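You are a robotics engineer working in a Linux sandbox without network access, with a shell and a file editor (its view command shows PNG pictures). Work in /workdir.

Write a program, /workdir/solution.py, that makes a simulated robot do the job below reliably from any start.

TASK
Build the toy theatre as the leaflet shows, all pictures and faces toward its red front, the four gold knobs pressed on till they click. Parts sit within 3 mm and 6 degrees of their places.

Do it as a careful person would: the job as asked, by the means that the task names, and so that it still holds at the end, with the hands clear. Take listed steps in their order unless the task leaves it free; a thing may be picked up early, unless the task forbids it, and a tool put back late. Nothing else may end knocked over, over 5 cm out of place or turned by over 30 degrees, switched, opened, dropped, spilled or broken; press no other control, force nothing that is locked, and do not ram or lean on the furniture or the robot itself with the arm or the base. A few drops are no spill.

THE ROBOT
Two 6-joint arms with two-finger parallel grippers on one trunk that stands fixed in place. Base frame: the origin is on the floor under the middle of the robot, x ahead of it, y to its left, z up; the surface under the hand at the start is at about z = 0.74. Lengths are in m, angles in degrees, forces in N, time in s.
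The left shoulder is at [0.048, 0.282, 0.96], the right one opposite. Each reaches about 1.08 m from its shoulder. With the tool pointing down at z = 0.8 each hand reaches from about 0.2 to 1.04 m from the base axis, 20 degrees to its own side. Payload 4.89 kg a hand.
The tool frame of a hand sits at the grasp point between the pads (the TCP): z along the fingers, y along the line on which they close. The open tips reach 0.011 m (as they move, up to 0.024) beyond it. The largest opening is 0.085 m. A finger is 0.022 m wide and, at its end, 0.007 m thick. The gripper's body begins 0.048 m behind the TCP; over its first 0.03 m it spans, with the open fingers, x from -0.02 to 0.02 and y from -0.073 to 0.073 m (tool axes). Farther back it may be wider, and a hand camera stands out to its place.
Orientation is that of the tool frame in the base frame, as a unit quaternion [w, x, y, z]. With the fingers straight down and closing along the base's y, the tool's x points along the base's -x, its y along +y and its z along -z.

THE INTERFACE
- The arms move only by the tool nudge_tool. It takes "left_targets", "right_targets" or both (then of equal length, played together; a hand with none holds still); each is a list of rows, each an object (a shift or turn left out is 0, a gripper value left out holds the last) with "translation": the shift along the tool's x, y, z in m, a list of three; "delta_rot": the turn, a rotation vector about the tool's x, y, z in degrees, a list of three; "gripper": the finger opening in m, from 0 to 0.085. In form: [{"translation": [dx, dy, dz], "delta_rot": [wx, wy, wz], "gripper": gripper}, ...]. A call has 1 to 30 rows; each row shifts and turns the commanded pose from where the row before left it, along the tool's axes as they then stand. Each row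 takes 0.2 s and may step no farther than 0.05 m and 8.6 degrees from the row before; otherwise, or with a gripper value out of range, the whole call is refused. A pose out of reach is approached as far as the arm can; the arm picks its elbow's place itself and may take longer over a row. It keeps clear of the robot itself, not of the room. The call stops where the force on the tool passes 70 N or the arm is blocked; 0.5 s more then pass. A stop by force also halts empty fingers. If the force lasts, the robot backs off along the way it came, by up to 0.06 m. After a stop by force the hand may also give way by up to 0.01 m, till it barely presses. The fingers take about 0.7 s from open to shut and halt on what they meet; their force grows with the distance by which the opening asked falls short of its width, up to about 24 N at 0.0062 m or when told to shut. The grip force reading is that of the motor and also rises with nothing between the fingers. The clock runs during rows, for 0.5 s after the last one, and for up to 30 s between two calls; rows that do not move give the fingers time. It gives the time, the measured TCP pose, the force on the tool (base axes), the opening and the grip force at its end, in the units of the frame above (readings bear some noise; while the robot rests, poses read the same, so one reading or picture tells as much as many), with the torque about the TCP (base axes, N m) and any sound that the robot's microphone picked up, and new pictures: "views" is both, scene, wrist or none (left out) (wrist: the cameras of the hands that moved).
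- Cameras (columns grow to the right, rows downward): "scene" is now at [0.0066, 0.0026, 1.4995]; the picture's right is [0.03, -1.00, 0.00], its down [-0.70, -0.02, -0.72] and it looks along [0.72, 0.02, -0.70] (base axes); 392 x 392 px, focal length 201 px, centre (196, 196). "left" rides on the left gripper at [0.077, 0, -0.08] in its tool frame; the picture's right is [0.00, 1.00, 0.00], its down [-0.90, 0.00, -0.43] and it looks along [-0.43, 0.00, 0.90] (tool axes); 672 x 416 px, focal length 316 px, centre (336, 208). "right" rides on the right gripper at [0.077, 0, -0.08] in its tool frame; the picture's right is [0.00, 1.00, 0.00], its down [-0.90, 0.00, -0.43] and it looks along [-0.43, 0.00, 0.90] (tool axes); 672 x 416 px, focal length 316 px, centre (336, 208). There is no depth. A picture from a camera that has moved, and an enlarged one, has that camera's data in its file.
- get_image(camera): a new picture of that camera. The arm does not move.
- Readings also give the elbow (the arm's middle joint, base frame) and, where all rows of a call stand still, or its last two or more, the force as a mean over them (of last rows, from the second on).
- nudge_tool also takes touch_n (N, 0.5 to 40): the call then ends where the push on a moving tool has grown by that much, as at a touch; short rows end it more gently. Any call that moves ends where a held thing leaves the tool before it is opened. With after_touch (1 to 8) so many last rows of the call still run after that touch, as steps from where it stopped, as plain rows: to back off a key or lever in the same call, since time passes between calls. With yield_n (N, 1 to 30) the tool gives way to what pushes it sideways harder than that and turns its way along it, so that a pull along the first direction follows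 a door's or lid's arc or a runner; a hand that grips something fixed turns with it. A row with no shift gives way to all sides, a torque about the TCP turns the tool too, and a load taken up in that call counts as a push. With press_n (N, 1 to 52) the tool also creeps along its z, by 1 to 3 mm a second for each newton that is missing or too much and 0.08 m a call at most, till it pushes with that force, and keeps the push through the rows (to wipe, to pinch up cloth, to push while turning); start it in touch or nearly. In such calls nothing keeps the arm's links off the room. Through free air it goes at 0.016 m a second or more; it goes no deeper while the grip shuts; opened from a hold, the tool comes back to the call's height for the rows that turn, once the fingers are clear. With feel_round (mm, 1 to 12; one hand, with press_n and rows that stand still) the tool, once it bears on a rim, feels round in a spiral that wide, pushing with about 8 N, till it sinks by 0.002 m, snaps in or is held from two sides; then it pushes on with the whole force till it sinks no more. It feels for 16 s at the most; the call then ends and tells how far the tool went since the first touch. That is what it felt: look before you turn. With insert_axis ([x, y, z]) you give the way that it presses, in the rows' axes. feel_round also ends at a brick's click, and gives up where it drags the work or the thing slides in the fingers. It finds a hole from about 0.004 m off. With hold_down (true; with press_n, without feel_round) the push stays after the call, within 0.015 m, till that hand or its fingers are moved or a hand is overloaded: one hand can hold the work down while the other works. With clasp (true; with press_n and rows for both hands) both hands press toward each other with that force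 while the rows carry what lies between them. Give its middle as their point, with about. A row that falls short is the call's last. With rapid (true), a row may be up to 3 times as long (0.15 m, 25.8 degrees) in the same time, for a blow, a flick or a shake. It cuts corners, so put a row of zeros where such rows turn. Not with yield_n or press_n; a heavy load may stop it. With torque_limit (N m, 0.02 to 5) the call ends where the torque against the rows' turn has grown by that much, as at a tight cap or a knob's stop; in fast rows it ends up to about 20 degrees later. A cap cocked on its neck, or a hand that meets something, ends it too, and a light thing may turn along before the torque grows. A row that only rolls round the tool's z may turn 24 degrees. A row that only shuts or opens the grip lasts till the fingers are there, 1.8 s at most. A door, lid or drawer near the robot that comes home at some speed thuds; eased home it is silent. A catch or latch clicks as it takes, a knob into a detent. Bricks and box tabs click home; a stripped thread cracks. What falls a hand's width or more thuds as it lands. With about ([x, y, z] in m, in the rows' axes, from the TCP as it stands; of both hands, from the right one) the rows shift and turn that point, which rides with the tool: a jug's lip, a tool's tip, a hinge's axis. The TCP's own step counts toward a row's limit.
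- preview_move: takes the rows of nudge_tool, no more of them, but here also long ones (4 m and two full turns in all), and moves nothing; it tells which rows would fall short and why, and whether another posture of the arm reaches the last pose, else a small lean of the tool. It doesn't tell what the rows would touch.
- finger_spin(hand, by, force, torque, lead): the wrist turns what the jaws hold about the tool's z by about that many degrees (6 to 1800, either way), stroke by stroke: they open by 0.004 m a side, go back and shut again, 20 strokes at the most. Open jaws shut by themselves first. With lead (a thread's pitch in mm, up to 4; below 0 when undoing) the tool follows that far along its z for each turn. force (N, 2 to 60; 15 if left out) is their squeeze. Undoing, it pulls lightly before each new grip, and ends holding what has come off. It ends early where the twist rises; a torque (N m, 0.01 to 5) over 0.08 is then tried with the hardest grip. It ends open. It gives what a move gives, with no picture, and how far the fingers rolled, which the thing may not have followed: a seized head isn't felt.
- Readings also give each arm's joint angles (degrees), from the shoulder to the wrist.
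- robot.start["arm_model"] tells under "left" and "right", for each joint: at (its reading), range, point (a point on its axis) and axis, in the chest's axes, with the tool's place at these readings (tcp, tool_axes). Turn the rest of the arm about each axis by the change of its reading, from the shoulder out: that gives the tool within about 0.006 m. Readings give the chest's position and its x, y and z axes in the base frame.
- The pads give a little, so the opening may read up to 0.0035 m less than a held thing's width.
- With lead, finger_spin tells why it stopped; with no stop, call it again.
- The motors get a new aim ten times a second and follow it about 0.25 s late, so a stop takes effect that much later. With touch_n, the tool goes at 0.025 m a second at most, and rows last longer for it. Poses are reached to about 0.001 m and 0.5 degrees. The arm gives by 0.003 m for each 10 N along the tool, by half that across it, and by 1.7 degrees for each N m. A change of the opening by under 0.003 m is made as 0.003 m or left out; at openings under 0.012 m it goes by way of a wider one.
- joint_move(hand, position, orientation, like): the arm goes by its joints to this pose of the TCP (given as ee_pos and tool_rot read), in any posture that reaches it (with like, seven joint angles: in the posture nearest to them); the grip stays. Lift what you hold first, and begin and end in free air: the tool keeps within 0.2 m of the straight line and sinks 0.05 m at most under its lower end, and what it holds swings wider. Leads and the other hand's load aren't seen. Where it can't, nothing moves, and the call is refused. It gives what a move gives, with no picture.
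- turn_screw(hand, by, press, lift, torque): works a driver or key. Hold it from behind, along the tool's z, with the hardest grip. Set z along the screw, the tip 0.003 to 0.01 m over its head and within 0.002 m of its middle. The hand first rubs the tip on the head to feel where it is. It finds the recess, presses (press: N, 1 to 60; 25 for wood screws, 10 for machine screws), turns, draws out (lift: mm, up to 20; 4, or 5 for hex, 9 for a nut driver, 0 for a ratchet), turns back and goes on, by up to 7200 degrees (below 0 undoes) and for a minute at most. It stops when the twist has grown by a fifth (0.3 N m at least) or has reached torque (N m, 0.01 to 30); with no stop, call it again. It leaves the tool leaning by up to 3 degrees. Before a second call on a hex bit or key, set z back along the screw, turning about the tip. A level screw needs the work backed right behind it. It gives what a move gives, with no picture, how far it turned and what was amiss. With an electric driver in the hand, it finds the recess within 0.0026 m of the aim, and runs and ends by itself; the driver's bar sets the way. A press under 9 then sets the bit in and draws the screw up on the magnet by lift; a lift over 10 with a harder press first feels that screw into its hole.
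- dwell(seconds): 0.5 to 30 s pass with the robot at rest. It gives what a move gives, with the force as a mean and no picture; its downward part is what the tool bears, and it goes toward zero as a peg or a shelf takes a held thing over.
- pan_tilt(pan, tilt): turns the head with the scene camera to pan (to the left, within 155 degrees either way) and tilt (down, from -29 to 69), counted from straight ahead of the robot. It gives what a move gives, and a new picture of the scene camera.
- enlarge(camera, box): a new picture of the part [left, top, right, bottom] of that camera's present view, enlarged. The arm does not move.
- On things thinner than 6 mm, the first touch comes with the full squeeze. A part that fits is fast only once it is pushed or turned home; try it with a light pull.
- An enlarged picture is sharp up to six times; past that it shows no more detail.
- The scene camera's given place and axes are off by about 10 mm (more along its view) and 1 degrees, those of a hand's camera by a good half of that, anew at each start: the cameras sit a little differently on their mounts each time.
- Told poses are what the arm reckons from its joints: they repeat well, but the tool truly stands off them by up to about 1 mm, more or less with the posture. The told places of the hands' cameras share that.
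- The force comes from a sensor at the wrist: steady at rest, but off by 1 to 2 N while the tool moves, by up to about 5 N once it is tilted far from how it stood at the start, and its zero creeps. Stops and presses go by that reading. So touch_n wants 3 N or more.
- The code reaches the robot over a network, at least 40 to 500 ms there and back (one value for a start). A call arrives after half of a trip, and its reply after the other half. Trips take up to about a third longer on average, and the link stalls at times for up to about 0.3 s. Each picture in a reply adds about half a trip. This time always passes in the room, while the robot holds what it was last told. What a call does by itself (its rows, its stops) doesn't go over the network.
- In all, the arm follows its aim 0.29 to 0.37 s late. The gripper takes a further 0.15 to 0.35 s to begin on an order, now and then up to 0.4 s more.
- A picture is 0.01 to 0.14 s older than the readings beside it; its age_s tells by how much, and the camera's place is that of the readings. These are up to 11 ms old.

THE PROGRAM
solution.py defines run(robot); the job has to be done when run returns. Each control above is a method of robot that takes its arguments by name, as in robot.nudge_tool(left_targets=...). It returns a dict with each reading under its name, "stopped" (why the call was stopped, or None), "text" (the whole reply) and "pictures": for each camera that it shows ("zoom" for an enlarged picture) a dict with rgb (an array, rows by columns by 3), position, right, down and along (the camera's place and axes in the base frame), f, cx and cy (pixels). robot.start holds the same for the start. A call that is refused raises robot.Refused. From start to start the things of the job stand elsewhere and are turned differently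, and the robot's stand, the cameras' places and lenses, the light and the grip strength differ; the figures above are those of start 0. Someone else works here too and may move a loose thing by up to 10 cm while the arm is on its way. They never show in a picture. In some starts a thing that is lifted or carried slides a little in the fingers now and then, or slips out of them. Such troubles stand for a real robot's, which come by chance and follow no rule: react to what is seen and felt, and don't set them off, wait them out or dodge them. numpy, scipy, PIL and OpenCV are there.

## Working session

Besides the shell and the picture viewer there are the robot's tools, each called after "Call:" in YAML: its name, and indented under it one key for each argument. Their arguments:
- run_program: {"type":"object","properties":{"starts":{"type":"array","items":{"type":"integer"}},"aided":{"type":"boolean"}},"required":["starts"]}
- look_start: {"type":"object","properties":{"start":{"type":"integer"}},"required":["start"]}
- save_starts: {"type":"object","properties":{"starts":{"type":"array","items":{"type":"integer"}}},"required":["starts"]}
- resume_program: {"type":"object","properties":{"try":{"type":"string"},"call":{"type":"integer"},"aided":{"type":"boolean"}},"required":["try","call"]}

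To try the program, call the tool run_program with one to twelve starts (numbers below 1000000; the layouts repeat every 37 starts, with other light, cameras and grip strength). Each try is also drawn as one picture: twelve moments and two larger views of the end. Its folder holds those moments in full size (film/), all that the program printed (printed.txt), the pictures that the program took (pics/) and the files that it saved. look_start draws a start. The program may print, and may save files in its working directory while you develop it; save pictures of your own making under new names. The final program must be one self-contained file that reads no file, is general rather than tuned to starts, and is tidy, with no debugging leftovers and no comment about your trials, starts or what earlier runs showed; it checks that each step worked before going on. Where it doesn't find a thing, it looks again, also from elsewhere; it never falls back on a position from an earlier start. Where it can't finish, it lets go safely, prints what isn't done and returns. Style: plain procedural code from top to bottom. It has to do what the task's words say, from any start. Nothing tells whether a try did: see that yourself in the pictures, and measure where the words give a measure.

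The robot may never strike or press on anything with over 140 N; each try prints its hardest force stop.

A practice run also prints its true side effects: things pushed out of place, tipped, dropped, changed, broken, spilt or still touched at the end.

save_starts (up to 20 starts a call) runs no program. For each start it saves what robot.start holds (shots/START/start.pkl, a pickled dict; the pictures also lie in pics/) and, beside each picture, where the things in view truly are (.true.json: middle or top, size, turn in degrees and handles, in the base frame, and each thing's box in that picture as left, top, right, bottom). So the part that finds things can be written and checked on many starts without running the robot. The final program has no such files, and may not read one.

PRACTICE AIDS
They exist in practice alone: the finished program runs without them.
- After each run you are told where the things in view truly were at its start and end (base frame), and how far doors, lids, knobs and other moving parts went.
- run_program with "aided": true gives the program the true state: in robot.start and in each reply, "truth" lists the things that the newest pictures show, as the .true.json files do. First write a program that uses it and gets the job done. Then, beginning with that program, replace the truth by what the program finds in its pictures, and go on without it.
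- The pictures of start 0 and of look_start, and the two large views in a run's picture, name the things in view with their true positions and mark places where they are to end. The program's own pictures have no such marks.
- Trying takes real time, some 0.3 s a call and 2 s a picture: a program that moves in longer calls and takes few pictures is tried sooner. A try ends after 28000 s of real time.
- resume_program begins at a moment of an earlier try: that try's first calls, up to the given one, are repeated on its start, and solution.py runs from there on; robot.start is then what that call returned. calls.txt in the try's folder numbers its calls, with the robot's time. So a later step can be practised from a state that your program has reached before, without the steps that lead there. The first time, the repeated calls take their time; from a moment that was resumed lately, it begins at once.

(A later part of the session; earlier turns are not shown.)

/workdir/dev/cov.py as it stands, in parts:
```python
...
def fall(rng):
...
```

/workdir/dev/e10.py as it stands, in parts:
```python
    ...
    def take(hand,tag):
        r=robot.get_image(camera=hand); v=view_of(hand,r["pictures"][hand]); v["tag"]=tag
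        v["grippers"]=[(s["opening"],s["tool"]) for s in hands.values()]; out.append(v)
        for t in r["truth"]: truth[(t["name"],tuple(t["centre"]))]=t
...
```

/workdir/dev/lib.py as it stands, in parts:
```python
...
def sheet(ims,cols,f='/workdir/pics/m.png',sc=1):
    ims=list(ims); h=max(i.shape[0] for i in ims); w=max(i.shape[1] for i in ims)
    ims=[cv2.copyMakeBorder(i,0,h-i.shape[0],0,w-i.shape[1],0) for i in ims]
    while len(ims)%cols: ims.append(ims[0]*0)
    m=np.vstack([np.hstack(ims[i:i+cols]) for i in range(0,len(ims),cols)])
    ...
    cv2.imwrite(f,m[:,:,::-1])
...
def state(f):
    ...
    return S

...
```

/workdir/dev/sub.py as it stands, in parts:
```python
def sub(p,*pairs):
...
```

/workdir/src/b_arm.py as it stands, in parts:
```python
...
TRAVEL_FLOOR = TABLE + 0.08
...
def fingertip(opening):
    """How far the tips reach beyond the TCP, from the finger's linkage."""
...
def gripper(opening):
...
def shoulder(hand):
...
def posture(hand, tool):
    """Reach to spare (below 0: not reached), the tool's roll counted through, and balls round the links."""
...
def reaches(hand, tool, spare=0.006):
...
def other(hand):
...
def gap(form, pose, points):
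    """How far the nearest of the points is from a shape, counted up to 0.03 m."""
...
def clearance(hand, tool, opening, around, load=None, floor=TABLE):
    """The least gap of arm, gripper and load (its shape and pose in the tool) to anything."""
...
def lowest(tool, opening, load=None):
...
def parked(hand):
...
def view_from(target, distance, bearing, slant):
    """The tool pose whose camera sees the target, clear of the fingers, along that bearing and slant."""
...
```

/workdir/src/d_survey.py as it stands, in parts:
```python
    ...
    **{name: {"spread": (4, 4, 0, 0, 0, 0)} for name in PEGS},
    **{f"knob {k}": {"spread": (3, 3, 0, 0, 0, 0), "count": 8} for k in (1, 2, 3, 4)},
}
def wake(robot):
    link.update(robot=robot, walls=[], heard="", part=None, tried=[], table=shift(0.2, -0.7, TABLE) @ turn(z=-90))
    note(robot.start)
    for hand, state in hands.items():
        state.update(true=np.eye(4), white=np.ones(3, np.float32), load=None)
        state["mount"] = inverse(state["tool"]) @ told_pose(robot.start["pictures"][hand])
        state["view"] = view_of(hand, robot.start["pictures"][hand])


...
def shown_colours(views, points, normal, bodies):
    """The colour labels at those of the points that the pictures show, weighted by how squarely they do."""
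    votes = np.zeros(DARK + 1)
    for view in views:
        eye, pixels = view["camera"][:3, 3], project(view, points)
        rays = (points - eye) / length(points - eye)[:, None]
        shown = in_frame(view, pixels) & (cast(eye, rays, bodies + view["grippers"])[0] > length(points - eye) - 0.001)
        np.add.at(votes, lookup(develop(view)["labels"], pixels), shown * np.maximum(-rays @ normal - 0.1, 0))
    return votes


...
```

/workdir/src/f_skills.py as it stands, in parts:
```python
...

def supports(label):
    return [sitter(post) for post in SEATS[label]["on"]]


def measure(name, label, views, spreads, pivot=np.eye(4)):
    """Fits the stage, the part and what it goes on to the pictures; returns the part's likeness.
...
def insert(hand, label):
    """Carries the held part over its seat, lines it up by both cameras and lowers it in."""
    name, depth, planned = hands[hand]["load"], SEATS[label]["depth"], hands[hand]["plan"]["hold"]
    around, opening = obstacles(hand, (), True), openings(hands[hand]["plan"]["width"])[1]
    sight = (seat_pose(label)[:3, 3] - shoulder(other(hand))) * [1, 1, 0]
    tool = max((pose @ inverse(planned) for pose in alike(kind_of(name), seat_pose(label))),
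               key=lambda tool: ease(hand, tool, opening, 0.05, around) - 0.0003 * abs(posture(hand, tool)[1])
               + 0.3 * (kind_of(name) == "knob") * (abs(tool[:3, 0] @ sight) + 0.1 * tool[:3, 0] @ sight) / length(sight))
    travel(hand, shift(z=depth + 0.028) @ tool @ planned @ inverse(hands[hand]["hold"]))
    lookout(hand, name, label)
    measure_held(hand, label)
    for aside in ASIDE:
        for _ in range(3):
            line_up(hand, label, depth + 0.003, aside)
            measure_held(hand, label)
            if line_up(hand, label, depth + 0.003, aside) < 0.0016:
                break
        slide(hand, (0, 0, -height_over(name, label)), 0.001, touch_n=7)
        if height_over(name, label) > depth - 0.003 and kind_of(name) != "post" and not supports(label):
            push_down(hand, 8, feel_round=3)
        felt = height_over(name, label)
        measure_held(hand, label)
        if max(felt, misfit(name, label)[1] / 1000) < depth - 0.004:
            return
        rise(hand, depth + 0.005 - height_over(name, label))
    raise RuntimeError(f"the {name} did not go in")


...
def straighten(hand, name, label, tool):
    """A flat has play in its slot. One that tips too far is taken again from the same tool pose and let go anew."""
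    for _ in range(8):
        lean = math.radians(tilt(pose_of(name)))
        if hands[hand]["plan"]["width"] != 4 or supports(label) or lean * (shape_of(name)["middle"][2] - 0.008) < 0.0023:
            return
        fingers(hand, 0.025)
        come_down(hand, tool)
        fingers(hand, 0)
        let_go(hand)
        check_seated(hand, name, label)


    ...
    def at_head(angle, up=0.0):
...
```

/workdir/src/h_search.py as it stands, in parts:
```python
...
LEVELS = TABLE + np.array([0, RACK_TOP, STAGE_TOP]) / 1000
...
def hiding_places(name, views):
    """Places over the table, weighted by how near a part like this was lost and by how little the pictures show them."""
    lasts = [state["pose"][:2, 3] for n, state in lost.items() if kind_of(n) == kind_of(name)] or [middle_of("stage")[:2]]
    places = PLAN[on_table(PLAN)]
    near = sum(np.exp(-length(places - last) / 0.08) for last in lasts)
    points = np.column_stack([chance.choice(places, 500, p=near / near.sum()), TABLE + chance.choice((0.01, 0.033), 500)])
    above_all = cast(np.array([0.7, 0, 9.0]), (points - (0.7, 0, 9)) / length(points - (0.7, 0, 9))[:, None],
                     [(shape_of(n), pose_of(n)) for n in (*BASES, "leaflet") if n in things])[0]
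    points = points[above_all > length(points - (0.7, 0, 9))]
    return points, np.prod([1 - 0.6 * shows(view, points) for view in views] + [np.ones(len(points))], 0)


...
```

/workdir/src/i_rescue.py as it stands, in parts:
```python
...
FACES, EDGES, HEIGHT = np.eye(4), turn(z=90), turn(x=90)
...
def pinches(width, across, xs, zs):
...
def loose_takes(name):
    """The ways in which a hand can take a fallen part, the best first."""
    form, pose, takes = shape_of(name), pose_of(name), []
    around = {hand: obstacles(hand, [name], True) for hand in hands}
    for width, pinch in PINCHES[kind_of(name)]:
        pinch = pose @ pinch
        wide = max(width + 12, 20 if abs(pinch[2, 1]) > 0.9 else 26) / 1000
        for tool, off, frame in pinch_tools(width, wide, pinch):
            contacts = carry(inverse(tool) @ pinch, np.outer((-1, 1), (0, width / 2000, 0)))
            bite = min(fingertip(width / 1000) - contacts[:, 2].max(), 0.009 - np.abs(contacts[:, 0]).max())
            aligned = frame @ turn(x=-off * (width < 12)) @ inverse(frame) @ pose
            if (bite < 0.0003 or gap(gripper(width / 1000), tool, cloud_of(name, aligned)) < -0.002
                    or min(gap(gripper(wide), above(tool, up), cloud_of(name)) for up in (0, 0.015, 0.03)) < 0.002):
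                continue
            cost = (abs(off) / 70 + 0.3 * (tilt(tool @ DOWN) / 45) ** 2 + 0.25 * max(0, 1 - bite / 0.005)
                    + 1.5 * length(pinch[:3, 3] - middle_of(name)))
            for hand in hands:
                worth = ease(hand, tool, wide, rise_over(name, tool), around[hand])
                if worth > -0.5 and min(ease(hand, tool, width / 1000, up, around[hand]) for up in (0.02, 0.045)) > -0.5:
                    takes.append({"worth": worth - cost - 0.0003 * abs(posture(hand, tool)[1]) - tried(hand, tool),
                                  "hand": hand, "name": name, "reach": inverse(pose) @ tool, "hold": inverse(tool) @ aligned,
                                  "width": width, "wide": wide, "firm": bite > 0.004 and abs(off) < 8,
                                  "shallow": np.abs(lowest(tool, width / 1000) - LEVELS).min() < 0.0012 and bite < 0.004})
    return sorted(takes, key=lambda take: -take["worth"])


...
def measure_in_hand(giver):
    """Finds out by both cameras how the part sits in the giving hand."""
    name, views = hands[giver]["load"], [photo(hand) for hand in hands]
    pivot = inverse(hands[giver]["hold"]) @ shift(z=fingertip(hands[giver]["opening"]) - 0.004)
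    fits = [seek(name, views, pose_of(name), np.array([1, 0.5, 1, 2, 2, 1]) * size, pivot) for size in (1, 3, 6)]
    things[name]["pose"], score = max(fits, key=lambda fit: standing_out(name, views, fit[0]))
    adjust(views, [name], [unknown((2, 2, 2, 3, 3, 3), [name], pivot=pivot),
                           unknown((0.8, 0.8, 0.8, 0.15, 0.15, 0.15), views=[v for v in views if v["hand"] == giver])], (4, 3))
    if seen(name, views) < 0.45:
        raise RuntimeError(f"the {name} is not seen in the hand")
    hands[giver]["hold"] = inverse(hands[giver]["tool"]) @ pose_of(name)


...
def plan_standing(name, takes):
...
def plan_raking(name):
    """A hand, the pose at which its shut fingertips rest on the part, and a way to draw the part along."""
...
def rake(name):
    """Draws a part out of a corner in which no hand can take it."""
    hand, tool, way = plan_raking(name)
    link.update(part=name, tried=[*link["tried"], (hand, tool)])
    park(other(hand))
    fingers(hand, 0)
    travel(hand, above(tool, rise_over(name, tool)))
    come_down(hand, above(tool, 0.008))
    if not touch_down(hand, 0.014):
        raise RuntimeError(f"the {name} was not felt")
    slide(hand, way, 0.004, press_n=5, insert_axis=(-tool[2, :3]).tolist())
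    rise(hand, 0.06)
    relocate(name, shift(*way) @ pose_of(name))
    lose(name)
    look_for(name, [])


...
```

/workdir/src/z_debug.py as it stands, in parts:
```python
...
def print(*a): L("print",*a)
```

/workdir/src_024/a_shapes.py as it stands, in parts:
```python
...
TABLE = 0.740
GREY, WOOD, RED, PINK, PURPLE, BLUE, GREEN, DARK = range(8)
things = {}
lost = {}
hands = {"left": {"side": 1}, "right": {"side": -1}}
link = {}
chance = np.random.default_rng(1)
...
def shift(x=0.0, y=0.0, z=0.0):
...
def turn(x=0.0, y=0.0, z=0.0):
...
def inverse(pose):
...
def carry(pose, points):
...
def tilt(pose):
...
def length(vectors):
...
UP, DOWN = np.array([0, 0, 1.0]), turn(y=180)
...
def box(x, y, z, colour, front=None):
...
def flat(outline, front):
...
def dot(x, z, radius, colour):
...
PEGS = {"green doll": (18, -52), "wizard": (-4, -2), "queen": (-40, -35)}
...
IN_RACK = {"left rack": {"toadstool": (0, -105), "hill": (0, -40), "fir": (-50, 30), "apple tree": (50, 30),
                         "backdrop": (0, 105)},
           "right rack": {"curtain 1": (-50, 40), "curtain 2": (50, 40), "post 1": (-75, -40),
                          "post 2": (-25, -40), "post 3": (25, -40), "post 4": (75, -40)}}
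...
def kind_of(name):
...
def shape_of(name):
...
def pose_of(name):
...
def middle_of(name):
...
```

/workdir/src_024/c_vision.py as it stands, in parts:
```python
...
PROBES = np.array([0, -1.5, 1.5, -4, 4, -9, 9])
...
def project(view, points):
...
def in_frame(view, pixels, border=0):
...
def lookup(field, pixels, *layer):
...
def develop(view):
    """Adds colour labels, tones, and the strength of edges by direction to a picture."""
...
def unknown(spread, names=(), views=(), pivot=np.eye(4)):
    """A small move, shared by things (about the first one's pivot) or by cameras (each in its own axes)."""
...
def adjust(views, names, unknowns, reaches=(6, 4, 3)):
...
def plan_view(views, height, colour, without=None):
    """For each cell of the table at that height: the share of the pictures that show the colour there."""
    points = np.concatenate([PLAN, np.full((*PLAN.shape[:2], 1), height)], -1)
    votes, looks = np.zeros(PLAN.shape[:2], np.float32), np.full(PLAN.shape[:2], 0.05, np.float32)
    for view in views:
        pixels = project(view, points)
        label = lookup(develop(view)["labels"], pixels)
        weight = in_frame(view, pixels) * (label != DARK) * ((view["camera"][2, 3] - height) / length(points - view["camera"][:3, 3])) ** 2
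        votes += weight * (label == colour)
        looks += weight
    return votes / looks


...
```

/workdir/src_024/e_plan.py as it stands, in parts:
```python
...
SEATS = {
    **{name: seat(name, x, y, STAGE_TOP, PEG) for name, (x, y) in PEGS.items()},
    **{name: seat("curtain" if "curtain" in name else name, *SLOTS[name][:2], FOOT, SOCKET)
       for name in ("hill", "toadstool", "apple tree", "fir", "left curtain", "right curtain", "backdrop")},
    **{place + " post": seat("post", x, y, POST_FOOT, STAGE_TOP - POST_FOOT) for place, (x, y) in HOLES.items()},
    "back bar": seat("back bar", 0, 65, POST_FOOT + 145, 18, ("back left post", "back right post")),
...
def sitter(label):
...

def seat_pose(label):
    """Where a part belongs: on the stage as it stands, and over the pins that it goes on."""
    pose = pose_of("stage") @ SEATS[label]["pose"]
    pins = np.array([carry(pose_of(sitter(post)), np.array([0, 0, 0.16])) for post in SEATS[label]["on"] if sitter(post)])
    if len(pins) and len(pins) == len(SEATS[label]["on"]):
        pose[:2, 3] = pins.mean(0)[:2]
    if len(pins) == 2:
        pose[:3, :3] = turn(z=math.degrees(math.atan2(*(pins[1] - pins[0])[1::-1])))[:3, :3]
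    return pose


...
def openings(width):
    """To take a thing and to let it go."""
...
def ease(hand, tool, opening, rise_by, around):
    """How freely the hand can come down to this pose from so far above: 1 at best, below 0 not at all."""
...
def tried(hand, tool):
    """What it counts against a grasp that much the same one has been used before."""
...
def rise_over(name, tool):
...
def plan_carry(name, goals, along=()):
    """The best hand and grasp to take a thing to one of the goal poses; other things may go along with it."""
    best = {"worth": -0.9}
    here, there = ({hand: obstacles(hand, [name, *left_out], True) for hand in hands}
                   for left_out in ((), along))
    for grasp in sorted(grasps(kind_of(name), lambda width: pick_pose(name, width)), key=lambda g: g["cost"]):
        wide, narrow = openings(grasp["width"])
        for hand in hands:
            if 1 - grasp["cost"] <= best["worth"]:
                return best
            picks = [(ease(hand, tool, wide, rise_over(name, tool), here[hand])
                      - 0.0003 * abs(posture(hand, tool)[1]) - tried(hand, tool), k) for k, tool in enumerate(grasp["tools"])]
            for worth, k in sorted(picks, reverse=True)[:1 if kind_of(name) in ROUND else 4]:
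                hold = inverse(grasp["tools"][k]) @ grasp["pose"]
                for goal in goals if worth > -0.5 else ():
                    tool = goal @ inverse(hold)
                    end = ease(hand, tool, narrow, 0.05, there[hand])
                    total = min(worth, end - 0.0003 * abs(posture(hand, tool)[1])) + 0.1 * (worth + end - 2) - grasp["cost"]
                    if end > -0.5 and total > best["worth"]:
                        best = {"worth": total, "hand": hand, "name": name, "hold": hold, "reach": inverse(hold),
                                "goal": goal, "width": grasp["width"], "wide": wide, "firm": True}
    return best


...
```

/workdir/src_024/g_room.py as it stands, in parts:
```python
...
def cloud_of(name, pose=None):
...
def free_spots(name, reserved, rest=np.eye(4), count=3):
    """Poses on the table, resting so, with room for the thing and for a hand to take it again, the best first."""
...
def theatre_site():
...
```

```bash
cd /workdir; awk 'length>120 {print FILENAME":"FNR":"$0}' src/[a-y]_*.py
```

```text
src/a_shapes.py:162:PARTS = ["gable", "back bar", *IN_RACK["left rack"], *IN_RACK["right rack"], *PEGS, "knob 1", "knob 2", "knob 3", "knob 4"]
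src/a_shapes.py:188:    "other work": shape([box((-1600, -1120), (0, 400), (0, 30), GREY), box((-1600, -1230), (400, 650), (0, 270), GREY)], 0.03),
src/a_shapes.py:195:                   solid([(x, y, z) for x, z in ((-20, 14), (16, 14), (0.5, 53.8), (-9.5, 53.8)) for y in (-2.05, -2)], WOOD),
src/a_shapes.py:196:                   *[dot(x, z, 3.3, DARK) for x, z in ((-70, 26), (-50, 36), (-35, 23), (35, 34), (52, 23), (72, 30))]]),
src/c_vision.py:173:        same = lookup(view["labels"], pixels[:, point] + across[point] * PROBES[probe, None]) == sheet["colour"][point, probe]
src/c_vision.py:297:        weight = in_frame(view, pixels) * (label != DARK) * ((view["camera"][2, 3] - height) / length(points - view["camera"][:3, 3])) ** 2
src/c_vision.py:309:    _, colour, _, owner = cast(np.array([0, 0, TABLE + 10]), rays / length(rays)[:, None], [({**form, "solids": [piece]}, rest)])
src/c_vision.py:358:    frames = np.array([shift(front + x, 0, TABLE) @ turn(z=a - 90) for x in np.arange(-0.03, 0.03, 0.002) for a in range(-12, 13)])
src/c_vision.py:395:    mirrors = {row: -np.convolve(*[slope[row, first:first + 190]] * 2) for row in range(round(top[1]), round(bottom[1]))}
src/c_vision.py:396:    column = columns.flat[sum(np.interp(columns + slants * (row - middle[1]), first + np.arange(len(mirror)) / 2, mirror)
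src/c_vision.py:401:    return {"view": views[0], "name": None, "points": points[[2, 1]], "across": np.eye(2), "weight": np.array([20000, 4000]),
src/d_survey.py:42:        pixels = np.concatenate([v["image"][::4, ::4].reshape(-1, 3) for v in views if v["hand"] == hand]).astype(np.float32)
src/e_plan.py:26:    return [{"spins": spins, "width": width, "deep": deep, "point": point, "cost": cost + 0.08 * (rank > 0), "most": most}
src/e_plan.py:53:    pins = np.array([carry(pose_of(sitter(post)), np.array([0, 0, 0.16])) for post in SEATS[label]["on"] if sitter(post)])
src/e_plan.py:117:    return 0.3 * sum(earlier == hand and np.abs(pose - tool)[:3, :3].max() < 0.15 and length((pose - tool)[:3, 3]) < 0.012
src/e_plan.py:136:                      - 0.0003 * abs(posture(hand, tool)[1]) - tried(hand, tool), k) for k, tool in enumerate(grasp["tools"])]
src/e_plan.py:142:                    total = min(worth, end - 0.0003 * abs(posture(hand, tool)[1])) + 0.1 * (worth + end - 2) - grasp["cost"]
src/f_skills.py:6:SWAY = {"post": (0.3, 0.3, 0.2, 0.35, 0.35, 0), **{name: (0.7, 0.7, 0.2, 0.2, 0.1, 0.3) for name in ("gable", "back bar")}}
src/f_skills.py:57:    """How far off (mm) the part's foot may be once it is measured in these views; its size in the first tells little."""
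src/f_skills.py:60:    found = [{**s, "pixels": project(s["view"], carry(pose_of(s["name"]), s["points"]))} for s in sheets if len(s["points"])]
src/f_skills.py:75:    for tool in [here, *[view_from(target, *way) for way in itertools.product((0.3, 0.4), range(0, 360, 20), (30, 50, 65))]]:
src/f_skills.py:76:        if ((stay or length((tool - here)[:3, 3]) > 0.1) and reaches(idle, tool, 0.01) and abs(posture(idle, tool)[1]) < 200 and lowest(tool, 0) > TRAVEL_FLOOR
src/f_skills.py:234:               + 0.3 * (kind_of(name) == "knob") * (abs(tool[:3, 0] @ sight) + 0.1 * tool[:3, 0] @ sight) / length(sight))
src/f_skills.py:277:        if hands[hand]["plan"]["width"] != 4 or supports(label) or lean * (shape_of(name)["middle"][2] - 0.008) < 0.0023:
src/f_skills.py:296:                     - 0.001 * length(rotation_of(inverse(hands[o[0]]["tool"]) @ o[1])) - length((hands[o[0]]["tool"] - o[1])[:3, 3]))
src/f_skills.py:356:    hand = max(hands, key=lambda h: min(max(posture(h, at_head(a, 0.045))[0] for a in (0, 90)), 0.02) - 0.01 * parked(h))
src/f_skills.py:369:        strokes = [(last + off * share, last) for share in (1, 0.5, 0.25) for last in sorted(range(-180, 180, 15), key=abs)]
src/g_room.py:88:    """The most reach to spare that one grasp with so much lean leaves at a part's seat and, with less margin, its source."""
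src/g_room.py:89:    return max(min(spare_reach(hand, pose @ inverse(poses[0]) @ tool, rise_by) + 0.007 * k for k, pose in enumerate(poses))
src/g_room.py:109:    fixed = np.concatenate([cloud_of(n) for n in things if n != base and not things[n].get("on") and not on_the_table(n)])
src/g_room.py:132:    """Which of the racks and the stage have to come nearer, by which handle and how far; they are shifted in thought."""
src/h_search.py:181:            if reaches(hand, tool) and abs(posture(hand, tool)[1]) < 200 and clearance(hand, tool, 0.04, around) > 0.025:
src/h_search.py:195:    """Places over the table, weighted by how near a part like this was lost and by how little the pictures show them."""
src/h_search.py:196:    lasts = [state["pose"][:2, 3] for n, state in lost.items() if kind_of(n) == kind_of(name)] or [middle_of("stage")[:2]]
src/h_search.py:199:    points = np.column_stack([chance.choice(places, 500, p=near / near.sum()), TABLE + chance.choice((0.01, 0.033), 500)])
src/i_rescue.py:15:    "toadstool": pinches(4, FACES, [0], (8, 26, 42)) + pinches(18, EDGES, [0], (3, 8, 20)) + pinches(38, EDGES, [0], [38]),
src/i_rescue.py:23:    "backdrop": pinches(4, FACES, (-89, -82, 82, 89), (28, 70, 110)) + pinches(4, FACES, (-40, 0, 40), (6, 13, 110, 118)),
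src/i_rescue.py:31:    """Tool poses at a pinch, the closing line along it or so many degrees more level, the tips clear of the tops below."""
src/i_rescue.py:60:                if worth > -0.5 and min(ease(hand, tool, width / 1000, up, around[hand]) for up in (0.02, 0.045)) > -0.5:
src/i_rescue.py:62:                                  "hand": hand, "name": name, "reach": inverse(pose) @ tool, "hold": inverse(tool) @ aligned,
src/i_rescue.py:64:                                  "shallow": np.abs(lowest(tool, width / 1000) - LEVELS).min() < 0.0012 and bite < 0.004})
src/i_rescue.py:77:            end = ease(hand, shift(z=min(sunk, 0.007)) @ tool, openings(take["width"])[1], 0.05, around[hand]) - 100 * sunk
src/i_rescue.py:123:            found.append((min(room / 0.25, 1) + min(min(spares) / 0.1, 1) - leans - max(np.abs(rolls)) / 400, k, stands))
src/i_rescue.py:143:                           unknown((0.8, 0.8, 0.8, 0.15, 0.15, 0.15), views=[v for v in views if v["hand"] == giver])], (4, 3))
src/i_rescue.py:179:    hands[taker].update(load=name, plan={**hands[giver]["plan"], **hold}, hold=inverse(hands[taker]["tool"]) @ pose_of(name))
src/i_rescue.py:284:            touches.append((worth - 5 * length(top - middle_of(name)) - (lean / 60) ** 2 - tried(hand, tool), hand, tool))
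```

```bash
cd /workdir; cp -r src src_025; cat > /tmp/ed.py <<'E'
exec(open('/workdir/dev/sub.py').read())
sub('a_shapes.py',
('''PARTS = ["gable", "back bar", *IN_RACK["left rack"], *IN_RACK["right rack"], *PEGS, "knob 1", "knob 2", "knob 3", "knob 4"]
''','''KNOBS = ["knob 1", "knob 2", "knob 3", "knob 4"]
PARTS = ["gable", "back bar", *IN_RACK["left rack"], *IN_RACK["right rack"], *PEGS, *KNOBS]
'''),
('''(0, 30), GREY), box((-1600, -1230)''','''(0, 30), GREY),
                         box((-1600, -1230)'''),
('''(-9.5, 53.8)) for y in (-2.05, -2)], WOOD),''','''(-9.5, 53.8))
                          for y in (-2.05, -2)], WOOD),'''),
('''*[dot(x, z, 3.3, DARK) for x, z in''','''*[dot(x, z, 3.3, DARK)
                     for x, z in'''))
sub('c_vision.py',
('''        same = lookup(view["labels"], pixels[:, point] + across[point] * PROBES[probe, None]) == sheet["colour"][point, probe]
        sign = sign[point, probe]
''','''        labels = lookup(view["labels"], pixels[:, point] + across[point] * PROBES[probe, None])
        same, sign = labels == sheet["colour"][point, probe], sign[point, probe]
'''),
('''        pixels = project(view, points)
        label = lookup(develop(view)["labels"], pixels)
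        weight = in_frame(view, pixels) * (label != DARK) * ((view["camera"][2, 3] - height) / length(points - view["camera"][:3, 3])) ** 2
''','''        eye, pixels = view["camera"][:3, 3], project(view, points)
        label = lookup(develop(view)["labels"], pixels)
        weight = in_frame(view, pixels) * (label != DARK) * ((eye[2] - height) / length(points - eye)) ** 2
'''),
('''rays / length(rays)[:, None], [({**form''','''rays / length(rays)[:, None],
                               [({**form'''),
('''turn(z=a - 90) for x in np.arange(-0.03''','''turn(z=a - 90)
                       for x in np.arange(-0.03'''),
('''    mirrors = {row: -np.convolve(*[slope[row, first:first + 190]] * 2) for row in range(round(top[1]), round(bottom[1]))}
    column = columns.flat[sum(np.interp(columns + slants * (row - middle[1]), first + np.arange(len(mirror)) / 2, mirror)
                              for row, mirror in mirrors.items()).argmax()]
''','''    symmetry = 0.0
    for row in range(round(top[1]), round(bottom[1])):
        mirror = -np.convolve(*[slope[row, first:first + 190]] * 2)
        symmetry += np.interp(columns + slants * (row - middle[1]), first + np.arange(len(mirror)) / 2, mirror)
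    column = columns.flat[symmetry.argmax()]
'''),
('''"across": np.eye(2), "weight": np.array([20000, 4000]),
''','''"across": np.eye(2),
            "weight": np.array([20000, 4000]),
'''))
sub('d_survey.py',
('''**{f"knob {k}": {"spread": (3, 3, 0, 0, 0, 0), "count": 8} for k in (1, 2, 3, 4)},''','''**{name: {"spread": (3, 3, 0, 0, 0, 0), "count": 8} for name in KNOBS},'''),
('''        pixels = np.concatenate([v["image"][::4, ::4].reshape(-1, 3) for v in views if v["hand"] == hand]).astype(np.float32)
''','''        pixels = np.array([v["image"][::4, ::4] for v in views if v["hand"] == hand], np.float32).reshape(-1, 3)
'''),
('''part=None, tried=[], table=shift(0.2, -0.7, TABLE) @ turn(z=-90))''','''part=None, tried=[], raked=[],
                table=shift(0.2, -0.7, TABLE) @ turn(z=-90))'''))
sub('e_plan.py',
('''"point": point, "cost": cost + 0.08 * (rank > 0), "most": most}
            for rank, point in enumerate(points)]''','''"point": point, "most": most,
             "cost": cost + 0.08 * (rank > 0)} for rank, point in enumerate(points)]'''),
('''    pins = np.array([carry(pose_of(sitter(post)), np.array([0, 0, 0.16])) for post in SEATS[label]["on"] if sitter(post)])
''','''    pins = np.array([carry(pose_of(post), 0.16 * UP) for post in supports(label) if post])
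'''),
('''def seat_pose(label):''','''def supports(label):
    return [sitter(post) for post in SEATS[label]["on"]]


def seat_pose(label):'''),
('''    return 0.3 * sum(earlier == hand and np.abs(pose - tool)[:3, :3].max() < 0.15 and length((pose - tool)[:3, 3]) < 0.012
                     for earlier, pose in link["tried"])
''','''    return 0.3 * sum(np.abs(pose - tool)[:3, :3].max() < 0.15 and length((pose - tool)[:3, 3]) < 0.012
                     for earlier, pose in link["tried"] if earlier == hand)


def twist(hand, tool):
    """What it counts against a pose that the wrist is rolled far round."""
    return 0.0003 * abs(posture(hand, tool)[1])
'''),
('''            picks = [(ease(hand, tool, wide, rise_over(name, tool), here[hand])
                      - 0.0003 * abs(posture(hand, tool)[1]) - tried(hand, tool), k) for k, tool in enumerate(grasp["tools"])]
''','''            picks = [(ease(hand, tool, wide, rise_over(name, tool), here[hand]) - twist(hand, tool)
                      - tried(hand, tool), k) for k, tool in enumerate(grasp["tools"])]
'''),
('''end - 0.0003 * abs(posture(hand, tool)[1]))''','''end - twist(hand, tool))'''))
sub('f_skills.py',
('''def supports(label):
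    return [sitter(post) for post in SEATS[label]["on"]]


''',''),
('''0.35, 0.35, 0), **{name''','''0.35, 0.35, 0),
        **{name'''),
('''"""How far off (mm) the part's foot may be once it is measured in these views; its size in the first tells little."""''',
 '''"""How far off (mm) the part's foot may be when measured in these views; its size in the first tells little."""'''),
('''s["points"]))} for s in sheets if len(s["points"])]''','''s["points"]))}
             for s in sheets if len(s["points"])]'''),
('''    for tool in [here, *[view_from(target, *way) for way in itertools.product((0.3, 0.4), range(0, 360, 20), (30, 50, 65))]]:
        if ((stay or length((tool - here)[:3, 3]) > 0.1) and reaches(idle, tool, 0.01) and abs(posture(idle, tool)[1]) < 200 and lowest(tool, 0) > TRAVEL_FLOOR
''','''    ways = itertools.product((0.3, 0.4), range(0, 360, 20), (30, 50, 65))
    for tool in [here, *[view_from(target, *way) for way in ways]]:
        if ((stay or length((tool - here)[:3, 3]) > 0.1) and reaches(idle, tool, 0.01)
                and abs(posture(idle, tool)[1]) < 200 and lowest(tool, 0) > TRAVEL_FLOOR
'''),
('''    sight = (seat_pose(label)[:3, 3] - shoulder(other(hand))) * [1, 1, 0]
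''','''    sight = (seat_pose(label)[:3, 3] - shoulder(other(hand))) * [1, 1, 0]
    sight *= 0.3 * (kind_of(name) == "knob") / length(sight)
'''),
('''               key=lambda tool: ease(hand, tool, opening, 0.05, around) - 0.0003 * abs(posture(hand, tool)[1])
               + 0.3 * (kind_of(name) == "knob") * (abs(tool[:3, 0] @ sight) + 0.1 * tool[:3, 0] @ sight) / length(sight))
''','''               key=lambda tool: ease(hand, tool, opening, 0.05, around) - twist(hand, tool)
               + abs(tool[:3, 0] @ sight) + 0.1 * tool[:3, 0] @ sight)
'''),
('''        lean = math.radians(tilt(pose_of(name)))
        if hands[hand]["plan"]["width"] != 4 or supports(label) or lean * (shape_of(name)["middle"][2] - 0.008) < 0.0023:
''','''        tipped = math.radians(tilt(pose_of(name))) * (shape_of(name)["middle"][2] - 0.008)
        if hands[hand]["plan"]["width"] != 4 or supports(label) or tipped < 0.0023:
'''),
('''@ o[1])) - length((hands[o[0]]["tool"] - o[1])[:3, 3]))''','''@ o[1]))
                     - length((hands[o[0]]["tool"] - o[1])[:3, 3]))'''),
('''    hand = max(hands, key=lambda h: min(max(posture(h, at_head(a, 0.045))[0] for a in (0, 90)), 0.02) - 0.01 * parked(h))
    if max(posture(hand, at_head(a, 0.045))[0] for a in (0, 90)) < 0.004:
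''','''    spares = {h: max(posture(h, at_head(a, 0.045))[0] for a in (0, 90)) for h in hands}
    hand = max(hands, key=lambda h: min(spares[h], 0.02) - 0.01 * parked(h))
    if spares[hand] < 0.004:
'''),
('''for share in (1, 0.5, 0.25) for last in''','''for share in (1, 0.5, 0.25)
                   for last in'''))
sub('g_room.py',
('''"""The most reach to spare that one grasp with so much lean leaves at a part's seat and, with less margin, its source."""''',
 '''"""The most reach that one grasp with so much lean spares at a part's seat and, with less margin, its source."""'''),
('''rise_by) + 0.007 * k for k, pose in enumerate(poses))''','''rise_by) + 0.007 * k
                   for k, pose in enumerate(poses))'''),
('''for n in things if n != base and not things[n].get("on")''','''for n in things
                            if n != base and not things[n].get("on")'''),
('''"""Which of the racks and the stage have to come nearer, by which handle and how far; they are shifted in thought."""''',
 '''"""Which of racks and stage have to come nearer, by which handle and how far; they are shifted in thought."""'''))
sub('h_search.py',
('''            if reaches(hand, tool) and abs(posture(hand, tool)[1]) < 200 and clearance(hand, tool, 0.04, around) > 0.025:
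''','''            if (reaches(hand, tool) and abs(posture(hand, tool)[1]) < 200
                    and clearance(hand, tool, 0.04, around) > 0.025):
'''),
('''"""Places over the table, weighted by how near a part like this was lost and by how little the pictures show them."""''',
 '''"""Places over the table, weighted by how near such a part was lost and how little the pictures show them."""'''),
('''    lasts = [state["pose"][:2, 3] for n, state in lost.items() if kind_of(n) == kind_of(name)] or [middle_of("stage")[:2]]
''','''    lasts = [state["pose"][:2, 3] for n, state in lost.items() if kind_of(n) == kind_of(name)]
'''),
('''for last in lasts)
    points = np.column_stack([chance.choice(places, 500, p=near / near.sum()), TABLE + chance.choice((0.01, 0.033), 500)])
''','''for last in lasts or [middle_of("stage")[:2]])
    places = chance.choice(places, 500, p=near / near.sum())
    points = np.column_stack([places, TABLE + chance.choice((0.01, 0.033), 500)])
'''))
sub('i_rescue.py',
('''(3, 8, 20)) + pinches(38, EDGES, [0], [38]),''','''(3, 8, 20))
    + pinches(38, EDGES, [0], [38]),'''),
('''(28, 70, 110)) + pinches(4, FACES, (-40, 0, 40), (6, 13, 110, 118)),''','''(28, 70, 110))
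    + pinches(4, FACES, (-40, 0, 40), (6, 13, 110, 118)),'''),
('''"""Tool poses at a pinch, the closing line along it or so many degrees more level, the tips clear of the tops below."""''',
 '''"""Tool poses at a pinch: the closing line along it or some degrees more level, the tips clear of the tops."""'''),
('''            for hand in hands:
                worth = ease(hand, tool, wide, rise_over(name, tool), around[hand])
                if worth > -0.5 and min(ease(hand, tool, width / 1000, up, around[hand]) for up in (0.02, 0.045)) > -0.5:
                    takes.append({"worth": worth - cost - 0.0003 * abs(posture(hand, tool)[1]) - tried(hand, tool),
                                  "hand": hand, "name": name, "reach": inverse(pose) @ tool, "hold": inverse(tool) @ aligned,
                                  "width": width, "wide": wide, "firm": bite > 0.004 and abs(off) < 8,
                                  "shallow": np.abs(lowest(tool, width / 1000) - LEVELS).min() < 0.0012 and bite < 0.004})
''','''            shallow = np.abs(lowest(tool, shut) - LEVELS).min() < 0.0012 and bite < 0.004
            for hand in hands:
                worth = ease(hand, tool, wide, rise_over(name, tool), around[hand])
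                if worth > -0.5 and min(ease(hand, tool, shut, up, around[hand]) for up in (0.02, 0.045)) > -0.5:
                    takes.append({"worth": worth - cost - twist(hand, tool) - tried(hand, tool), "hand": hand,
                                  "name": name, "reach": inverse(pose) @ tool, "hold": inverse(tool) @ aligned,
                                  "width": width, "wide": wide, "firm": bite > 0.004 and abs(off) < 8,
                                  "shallow": shallow})
'''),
('''        pinch = pose @ pinch
        wide =''','''        pinch, shut = pose @ pinch, width / 1000
        wide ='''),
('''np.outer((-1, 1), (0, width / 2000, 0)))
            bite = min(fingertip(width / 1000)''','''np.outer((-1, 1), (0, shut / 2, 0)))
            bite = min(fingertip(shut)'''),
('''gap(gripper(width / 1000), tool, cloud_of(name, aligned))''','''gap(gripper(shut), tool, cloud_of(name, aligned))'''),
('''            end = ease(hand, shift(z=min(sunk, 0.007)) @ tool, openings(take["width"])[1], 0.05, around[hand]) - 100 * sunk
            worth = take["worth"] - cost - 0.6 * (1 - end) - 0.0003 * abs(posture(hand, tool)[1])
''','''            raised = shift(z=min(sunk, 0.007)) @ tool
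            end = ease(hand, raised, openings(take["width"])[1], 0.05, around[hand]) - 100 * sunk
            worth = take["worth"] - cost - 0.6 * (1 - end) - twist(hand, tool)
'''),
('''            found.append((min(room / 0.25, 1) + min(min(spares) / 0.1, 1) - leans - max(np.abs(rolls)) / 400, k, stands))
''','''            worth = min(room / 0.25, 1) + min(min(spares) / 0.1, 1) - leans - max(np.abs(rolls)) / 400
            found.append((worth, k, stands))
'''),
('''    adjust(views, [name], [unknown((2, 2, 2, 3, 3, 3), [name], pivot=pivot),
                           unknown((0.8, 0.8, 0.8, 0.15, 0.15, 0.15), views=[v for v in views if v["hand"] == giver])], (4, 3))
''','''    camera = unknown((0.8, 0.8, 0.8, 0.15, 0.15, 0.15), views=[view for view in views if view["hand"] == giver])
    adjust(views, [name], [unknown((2, 2, 2, 3, 3, 3), [name], pivot=pivot), camera], (4, 3))
'''),
('''**hold}, hold=inverse(hands[taker]["tool"]) @ pose_of(name))''','''**hold},
                        hold=inverse(hands[taker]["tool"]) @ pose_of(name))'''),
('''            touches.append((worth - 5 * length(top - middle_of(name)) - (lean / 60) ** 2 - tried(hand, tool), hand, tool))
''','''            cost = 5 * length(top - middle_of(name)) + (lean / 60) ** 2 + tried(hand, tool)
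            touches.append((worth - cost, hand, tool))
'''),
('''    hand, tool, way = plan_raking(name)
    link.update(part=name, tried=[*link["tried"], (hand, tool)])
''','''    if link["raked"].count(name) >= 8:
        raise RuntimeError(f"the {name} cannot be drawn to where a hand can take it")
    hand, tool, way = plan_raking(name)
    link.update(part=name, tried=[*link["tried"], (hand, tool)], raked=[*link["raked"], name])
'''))
E
python3 /tmp/ed.py && awk 'length>120 {print FILENAME":"FNR":"$0}' src/[a-y]_*.py; grep -n "0.0003" src/*.py; python3 build.py; cat dev/lib.py | head -30; sed -n 1,200p dev/cov.py
```

```text
src/e_plan.py:127:    return 0.0003 * abs(posture(hand, tool)[1])
src/i_rescue.py:55:            if (bite < 0.0003 or gap(gripper(shut), tool, cloud_of(name, aligned)) < -0.002
2770 lines
import pickle,sys,time,glob,os
os.environ.setdefault('OMP_NUM_THREADS','1')
for _f in sorted(glob.glob('/workdir/src/[a-y]_*.py')): exec(compile(open(_f).read(),_f,'exec'))
np.set_printoptions(precision=3,suppress=True,linewidth=170)
STARTS=[0,1,2,3,6,7,9,12,13,14,16,18]
def load(s):
    d=pickle.load(open(f'/workdir/runs/013_start{s}/data.pkl','rb'))
    things.clear()
    for h in hands.values(): h['true']=np.eye(4); h['white']=np.ones(3,np.float32)
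    for v in d['views']: v['grippers']=[(gripper(o),t) for o,t in v['grippers']]
    return d['views'],d['truth']
PAL=np.array([[160,160,160],[230,170,80],[255,0,0],[255,120,200],[130,0,200],[0,80,255],[0,180,0],[0,0,0]],np.uint8)
def draw(view,names,sc=1,crop=None):
    im=cv2.resize(view['image'],None,fx=sc,fy=sc,interpolation=cv2.INTER_CUBIC); allp=[]
    for n in names:
        sh=template(view,n,pose_of(n),600)
        p=(project(view,carry(pose_of(n),sh['points']))+.5)*sc-.5; allp.append(p)
        for q,w in zip(p,sh['weight']):
            cv2.circle(im,(int(round(q[0]*16)),int(round(q[1]*16))),10 if sc>1 else 4,(0,255,255) if w>.5 else (255,255,0),-1,cv2.LINE_8,4)
    if crop:
        c=np.concatenate(allp); c=(c.min(0)+c.max(0))/2 if len(c) else np.array([0,0])
        im=cv2.getRectSubPix(im,crop,(float(round(c[0]))+.5*(1-crop[0]%2),float(round(c[1]))+.5*(1-crop[1]%2)))
    return im
def sheet(ims,cols,f='/workdir/pics/m.png',sc=1):
    ims=list(ims); h=max(i.shape[0] for i in ims); w=max(i.shape[1] for i in ims)
    ims=[cv2.copyMakeBorder(i,0,h-i.shape[0],0,w-i.shape[1],0) for i in ims]
    while len(ims)%cols: ims.append(ims[0]*0)
    m=np.vstack([np.hstack(ims[i:i+cols]) for i in range(0,len(ims),cols)])
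    if sc!=1: m=cv2.resize(m,None,fx=sc,fy=sc,interpolation=cv2.INTER_AREA)
    cv2.imwrite(f,m[:,:,::-1])
"""cov.py seed n : how many made-up falls have a rescue plan"""
exec(open('/workdir/dev/lib.py').read())
def fall(rng):
    while True:
        f=rng.choice(sorted(glob.glob('/workdir/runs/022_start*/s*.pkl'))); state(f)
        link['tried']=[]
        todo=[l for l in SEATS if not sitter(l)]
        if not todo or holder() or any(n not in things or things[n].get('fallen') for n in PARTS) or not os.path.basename(f)[1:5].isdigit(): continue
        label=todo[0]; name=free_parts(label)[0]; a=middle_of(name)[:2]; b=seat_pose(label)[:2,3]
        for h in hands: hands[h].update(tool=parking(h),opening=0.)
        del things[name]
        for _ in range(200):
            p=a+(b-a)*rng.uniform()**1.5+rng.normal(0,.035,2); kind=kind_of(name)
            rest=flat_ways(name)[rng.integers(2)] if kind not in ('gable','back bar') or rng.uniform()<.6 else np.eye(4)
            if name in PEGS: rest=turn(y=96)
            pose=turn(z=rng.uniform(0,360))@rest; m=carry(pose,shape_of(name)['middle']); pose=shift(*(p-m[:2]))@pose
            eye=np.array([*p,9.]); d,_,_,o=cast(eye,-UP[None],[(shape_of(n),pose_of(n)) for n in BASES]); level=min(LEVELS,key=lambda l:abs(9-d[0]-l))
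            pose=shift(z=level-cloud_of(name,pose)[:,2].min())@pose
            if overlap(name,pose)<.0005 and on_table(cloud_of(name,pose)[:,:2],0).all() and all(gap(shape_of(name),pose,cloud_of(n))>-.0005 for n in things):
                things[name]={'pose':pose,'fallen':tilt(pose)>1}; return f,name,label,level
def solve_case(name,label):
    way=[]
    for k in range(4):
        takes=loose_takes(name); plan=plan_rescue(name,label,takes)
        if 'hand' in plan: return way+[('stand' if plan.get('aside') else 'direct' if 'goal' in plan else 'pass')+f" {plan['worth']:.1f}"+' shallow'*bool(plan['shallow'])]
        plan=plan_laying(name,label,takes)
        if 'hand' in plan: way.append('lay'); things[name]['pose']=plan['goal']; continue
        try: hand,tool,w=plan_raking(name)
        except RuntimeError: return way+[f'NONE({len(takes)} takes)']
        way.append(f'rake{length(w)*100:.0f}'); pose=shift(*w)@pose_of(name); m=carry(pose,shape_of(name)['middle'])
        low=shift(z=TABLE-cloud_of(name,pose)[:,2].min())@pose
        things[name]['pose']=low if overlap(name,low)<.001 else pose
    return way+['LOOP']
if __name__=='__main__':
    for seed in range(int(sys.argv[1]),int(sys.argv[2])):
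        f,name,label,level=fall(np.random.default_rng(seed)); t=time.time(); m=middle_of(name)
        print(seed,name,'on',{0:'table',17:'rack',26:'stage'}[round((level-TABLE)*1000)],F(m[:2],2),' '.join(solve_case(name,label)),f'{time.time()-t:.0f}s',flush=True)
```

```bash
cd /workdir; (timeout 500 python3 dev/sim.py 0 -1 3 > /tmp/s1.txt 2>&1 &) ; timeout 500 python3 dev/cov.py 0 14 2>&1 | tail -20; cat /tmp/s1.txt
```

```text
0 gable on table  0.56  0.07 pass 0.8 8s
1 queen on stage  0.76 -0.06 pass 0.2 7s
2 gable on table  0.55 -0.04 direct 0.9 9s
3 post 2 on table  0.66 -0.17 pass 0.8 shallow 30s
4 knob 2 on stage  0.77  0.12 rake10 rake10 stand -0.8 23s
5 curtain 1 on stage  0.74 -0.09 pass 0.7 shallow 2s
6 curtain 1 on table  0.90 -0.21 pass 0.7 shallow 1s
7 post 1 on rack  0.87 -0.21 pass 0.9 4s
8 knob 1 on stage  0.78  0.13 rake10 lay lay lay LOOP 116s
9 gable on table  0.55  0.04 direct 0.9 9s
10 fir on rack  0.72  0.34 pass 0.8 shallow 2s
11 green doll on table  0.70 -0.07 pass 1.0 9s
12 knob 1 on table  0.58  0.10 lay lay lay lay LOOP 160s
13 wizard on stage  0.80 -0.02 lay pass 1.0 68s
-1 ok x0.49 324c 73s 
3 ok x0.28 321c 56s 
```

```bash
cd /workdir; cat /tmp/s1.txt; cat > /tmp/c12.py <<'E'
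exec(open('/workdir/dev/cov.py').read().split("if __name__")[0])
f,name,label,level=fall(np.random.default_rng(12)); print(f,name,label,pose_of(name))
takes=loose_takes(name); print(len(takes))
for t in takes[:12]:
    tool=pose_of(name)@t['reach']; print(t['hand'],round(t['worth'],2),t['firm'],t['shallow'],'lean',round(tilt(tool@DOWN)),'tool z in knob',t['reach'][:3,2], t['reach'][:3,3]*1000)
import collections
print(collections.Counter([(t['hand'],round(t['reach'][2,2],2)) for t in takes]))
sp=free_spots(name,theatre_site(),count=5); print([s[:3,3] for s in sp])
print({k:v for k,v in plan_standing(name,takes).items() if k in('worth','hand')})
E
python3 /tmp/c12.py; grep -h "knob" runs/024*/log.txt | grep -E "DROP|enter|put" | head -20
```

```text
-1 ok x0.49 324c 73s 
3 ok x0.28 321c 56s 
/workdir/runs/022_start19/s0732.pkl knob 1 back right knob [[ 0.     0.778  0.628  0.576]
 [-0.     0.628 -0.778  0.104]
 [-1.     0.     0.     0.749]
 [ 0.     0.     0.     1.   ]]
78
right 0.98 True False lean 0 tool z in knob [1. 0. 0.] [-17.393   0.      8.   ]
right 0.98 True False lean 0 tool z in knob [1. 0. 0.] [-17.393   0.     12.   ]
left 0.98 True False lean 0 tool z in knob [1. 0. 0.] [-17.393   0.      8.   ]
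left 0.98 True False lean 0 tool z in knob [1. 0. 0.] [-17.393   0.     12.   ]
left 0.96 True False lean 12 tool z in knob [0.978 0.    0.208] [-17.524   0.      4.384]
left 0.96 True False lean 12 tool z in knob [0.978 0.    0.208] [-17.524   0.      8.384]
left 0.96 True False lean 12 tool z in knob [ 0.978 -0.    -0.208] [-17.524   0.     11.616]
left 0.96 True False lean 12 tool z in knob [ 0.978 -0.    -0.208] [-17.524   0.     15.616]
right 0.96 True False lean 12 tool z in knob [ 0.978 -0.    -0.208] [-17.524   0.     15.616]
right 0.96 True False lean 12 tool z in knob [ 0.978 -0.    -0.208] [-17.524   0.     11.616]
right 0.96 True False lean 12 tool z in knob [0.978 0.    0.208] [-17.524   0.      8.384]
right 0.96 True False lean 12 tool z in knob [0.978 0.    0.208] [-17.524   0.      4.384]
Counter({('right', np.float64(0.0)): 4, ('left', np.float64(0.0)): 4, ('left', np.float64(0.21)): 4, ('left', np.float64(-0.21)): 4, ('right', np.float64(-0.21)): 4, ('right', np.float64(0.21)): 4, ('left', np.float64(0.31)): 4, ('left', np.float64(-0.31)): 4, ('right', np.float64(-0.31)): 4, ('right', np.float64(0.31)): 4, ('left', np.float64(0.41)): 4, ('left', np.float64(-0.41)): 4, ('right', np.float64(-0.41)): 4, ('right', np.float64(0.41)): 4, ('right', np.float64(0.5)): 4, ('left', np.float64(0.5)): 4, ('right', np.float64(0.59)): 3, ('left', np.float64(0.59)): 3, ('right', np.float64(0.71)): 2, ('left', np.float64(0.71)): 2, ('right', np.float64(0.82)): 2, ('left', np.float64(0.82)): 2})
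[array([0.575, 0.11 , 0.74 ]), array([0.605, 0.065, 0.74 ]), array([0.545, 0.065, 0.74 ]), array([0.62, 0.14, 0.74]), array([0.53, 0.14, 0.74])]
{'worth': -1.5}
[1179 2211 480]  DROPPED knob 4 [0.706, -0.085, 0.946] 22 22
[1232 2295 504]   enter knob 4 {'on': 'stage', 'seat': 'front right knob', 'done': False} [0.706, -0.086, 0.913] up [0.01, -0.01, 1.0] low 162.6 ('theatre post', [-0.3, -0.1, 85.7])
[1524 3371 773]  DROPPED knob 3 [0.646, 0.235, 0.82] 3 14
[1580 3474 797]   enter knob 3 {'fallen': True} [0.733, 0.176, 0.749] up [1.0, -0.0, 0.01] low -0.3 ('theatre post', [13.3, 52.8, -78.3])
[1618 3578 812]   enter knob 3 {'fallen': False} [0.621, 0.11, 0.75] up [0.0, 0.0, 1.0] low 0.0 ('theatre post', [-99.4, -12.7, -77.0])
[1090 2014 470]  DROPPED knob 4 [0.453, 0.045, 0.972] 13 23
[1140 2083 489]   enter knob 4 {'fallen': True} [0.398, 0.164, 0.75] up [0.0, -0.0, -1.0] low 0.0 ('curtain flat', [-139.5, 41.0, -68.0])
[1179 2175 511]   enter knob 4 {'fallen': True} [0.664, 0.215, 0.75] up [0.0, 0.0, -1.0] low 0.0 ('theatre post', [-7.4, 108.1, -77.0])
[1218 2276 542]   enter knob 4 {'fallen': True} [0.724, 0.412, 0.749] up [0.99, 0.0, -0.11] low -0.0 ('theatre post', [52.7, 305.4, -77.8])
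[1257 2360 559]   enter knob 4 {'fallen': True} [0.723, 0.411, 0.749] up [0.99, -0.0, -0.12] low -0.0 ('theatre post', [52.0, 303.6, -77.8])
[1296 2445 577]   enter knob 4 {'fallen': True} [0.724, 0.411, 0.749] up [0.99, -0.0, -0.1] low -0.0 ('theatre post', [53.0, 303.5, -77.8])
[1335 2540 598]   enter knob 4 {'fallen': True} [0.695, 0.455, 0.749] up [0.99, 0.0, -0.1] low -0.2 ('theatre post', [146.4, 302.2, -78.0])
[1375 2629 611]   enter knob 4 {'fallen': False} [0.424, 0.155, 0.75] up [-0.0, 0.0, 1.0] low 0.0 ('curtain flat', [-113.2, 31.7, -68.0])
[1452 2759 648]   enter knob 4 {'on': 'stage', 'seat': 'back right knob', 'done': False} [0.59, -0.107, 0.913] up [0.01, -0.01, 1.0] low 162.6 ('theatre post', [-0.1, 1.5, 85.8])
[1547 2947 691]   enter knob 1 {'fallen': False} [0.338, 0.217, 0.75] up [-0.0, 0.0, 1.0] low 0.0 ('curtain flat', [-198.7, 94.3, -68.0])
```

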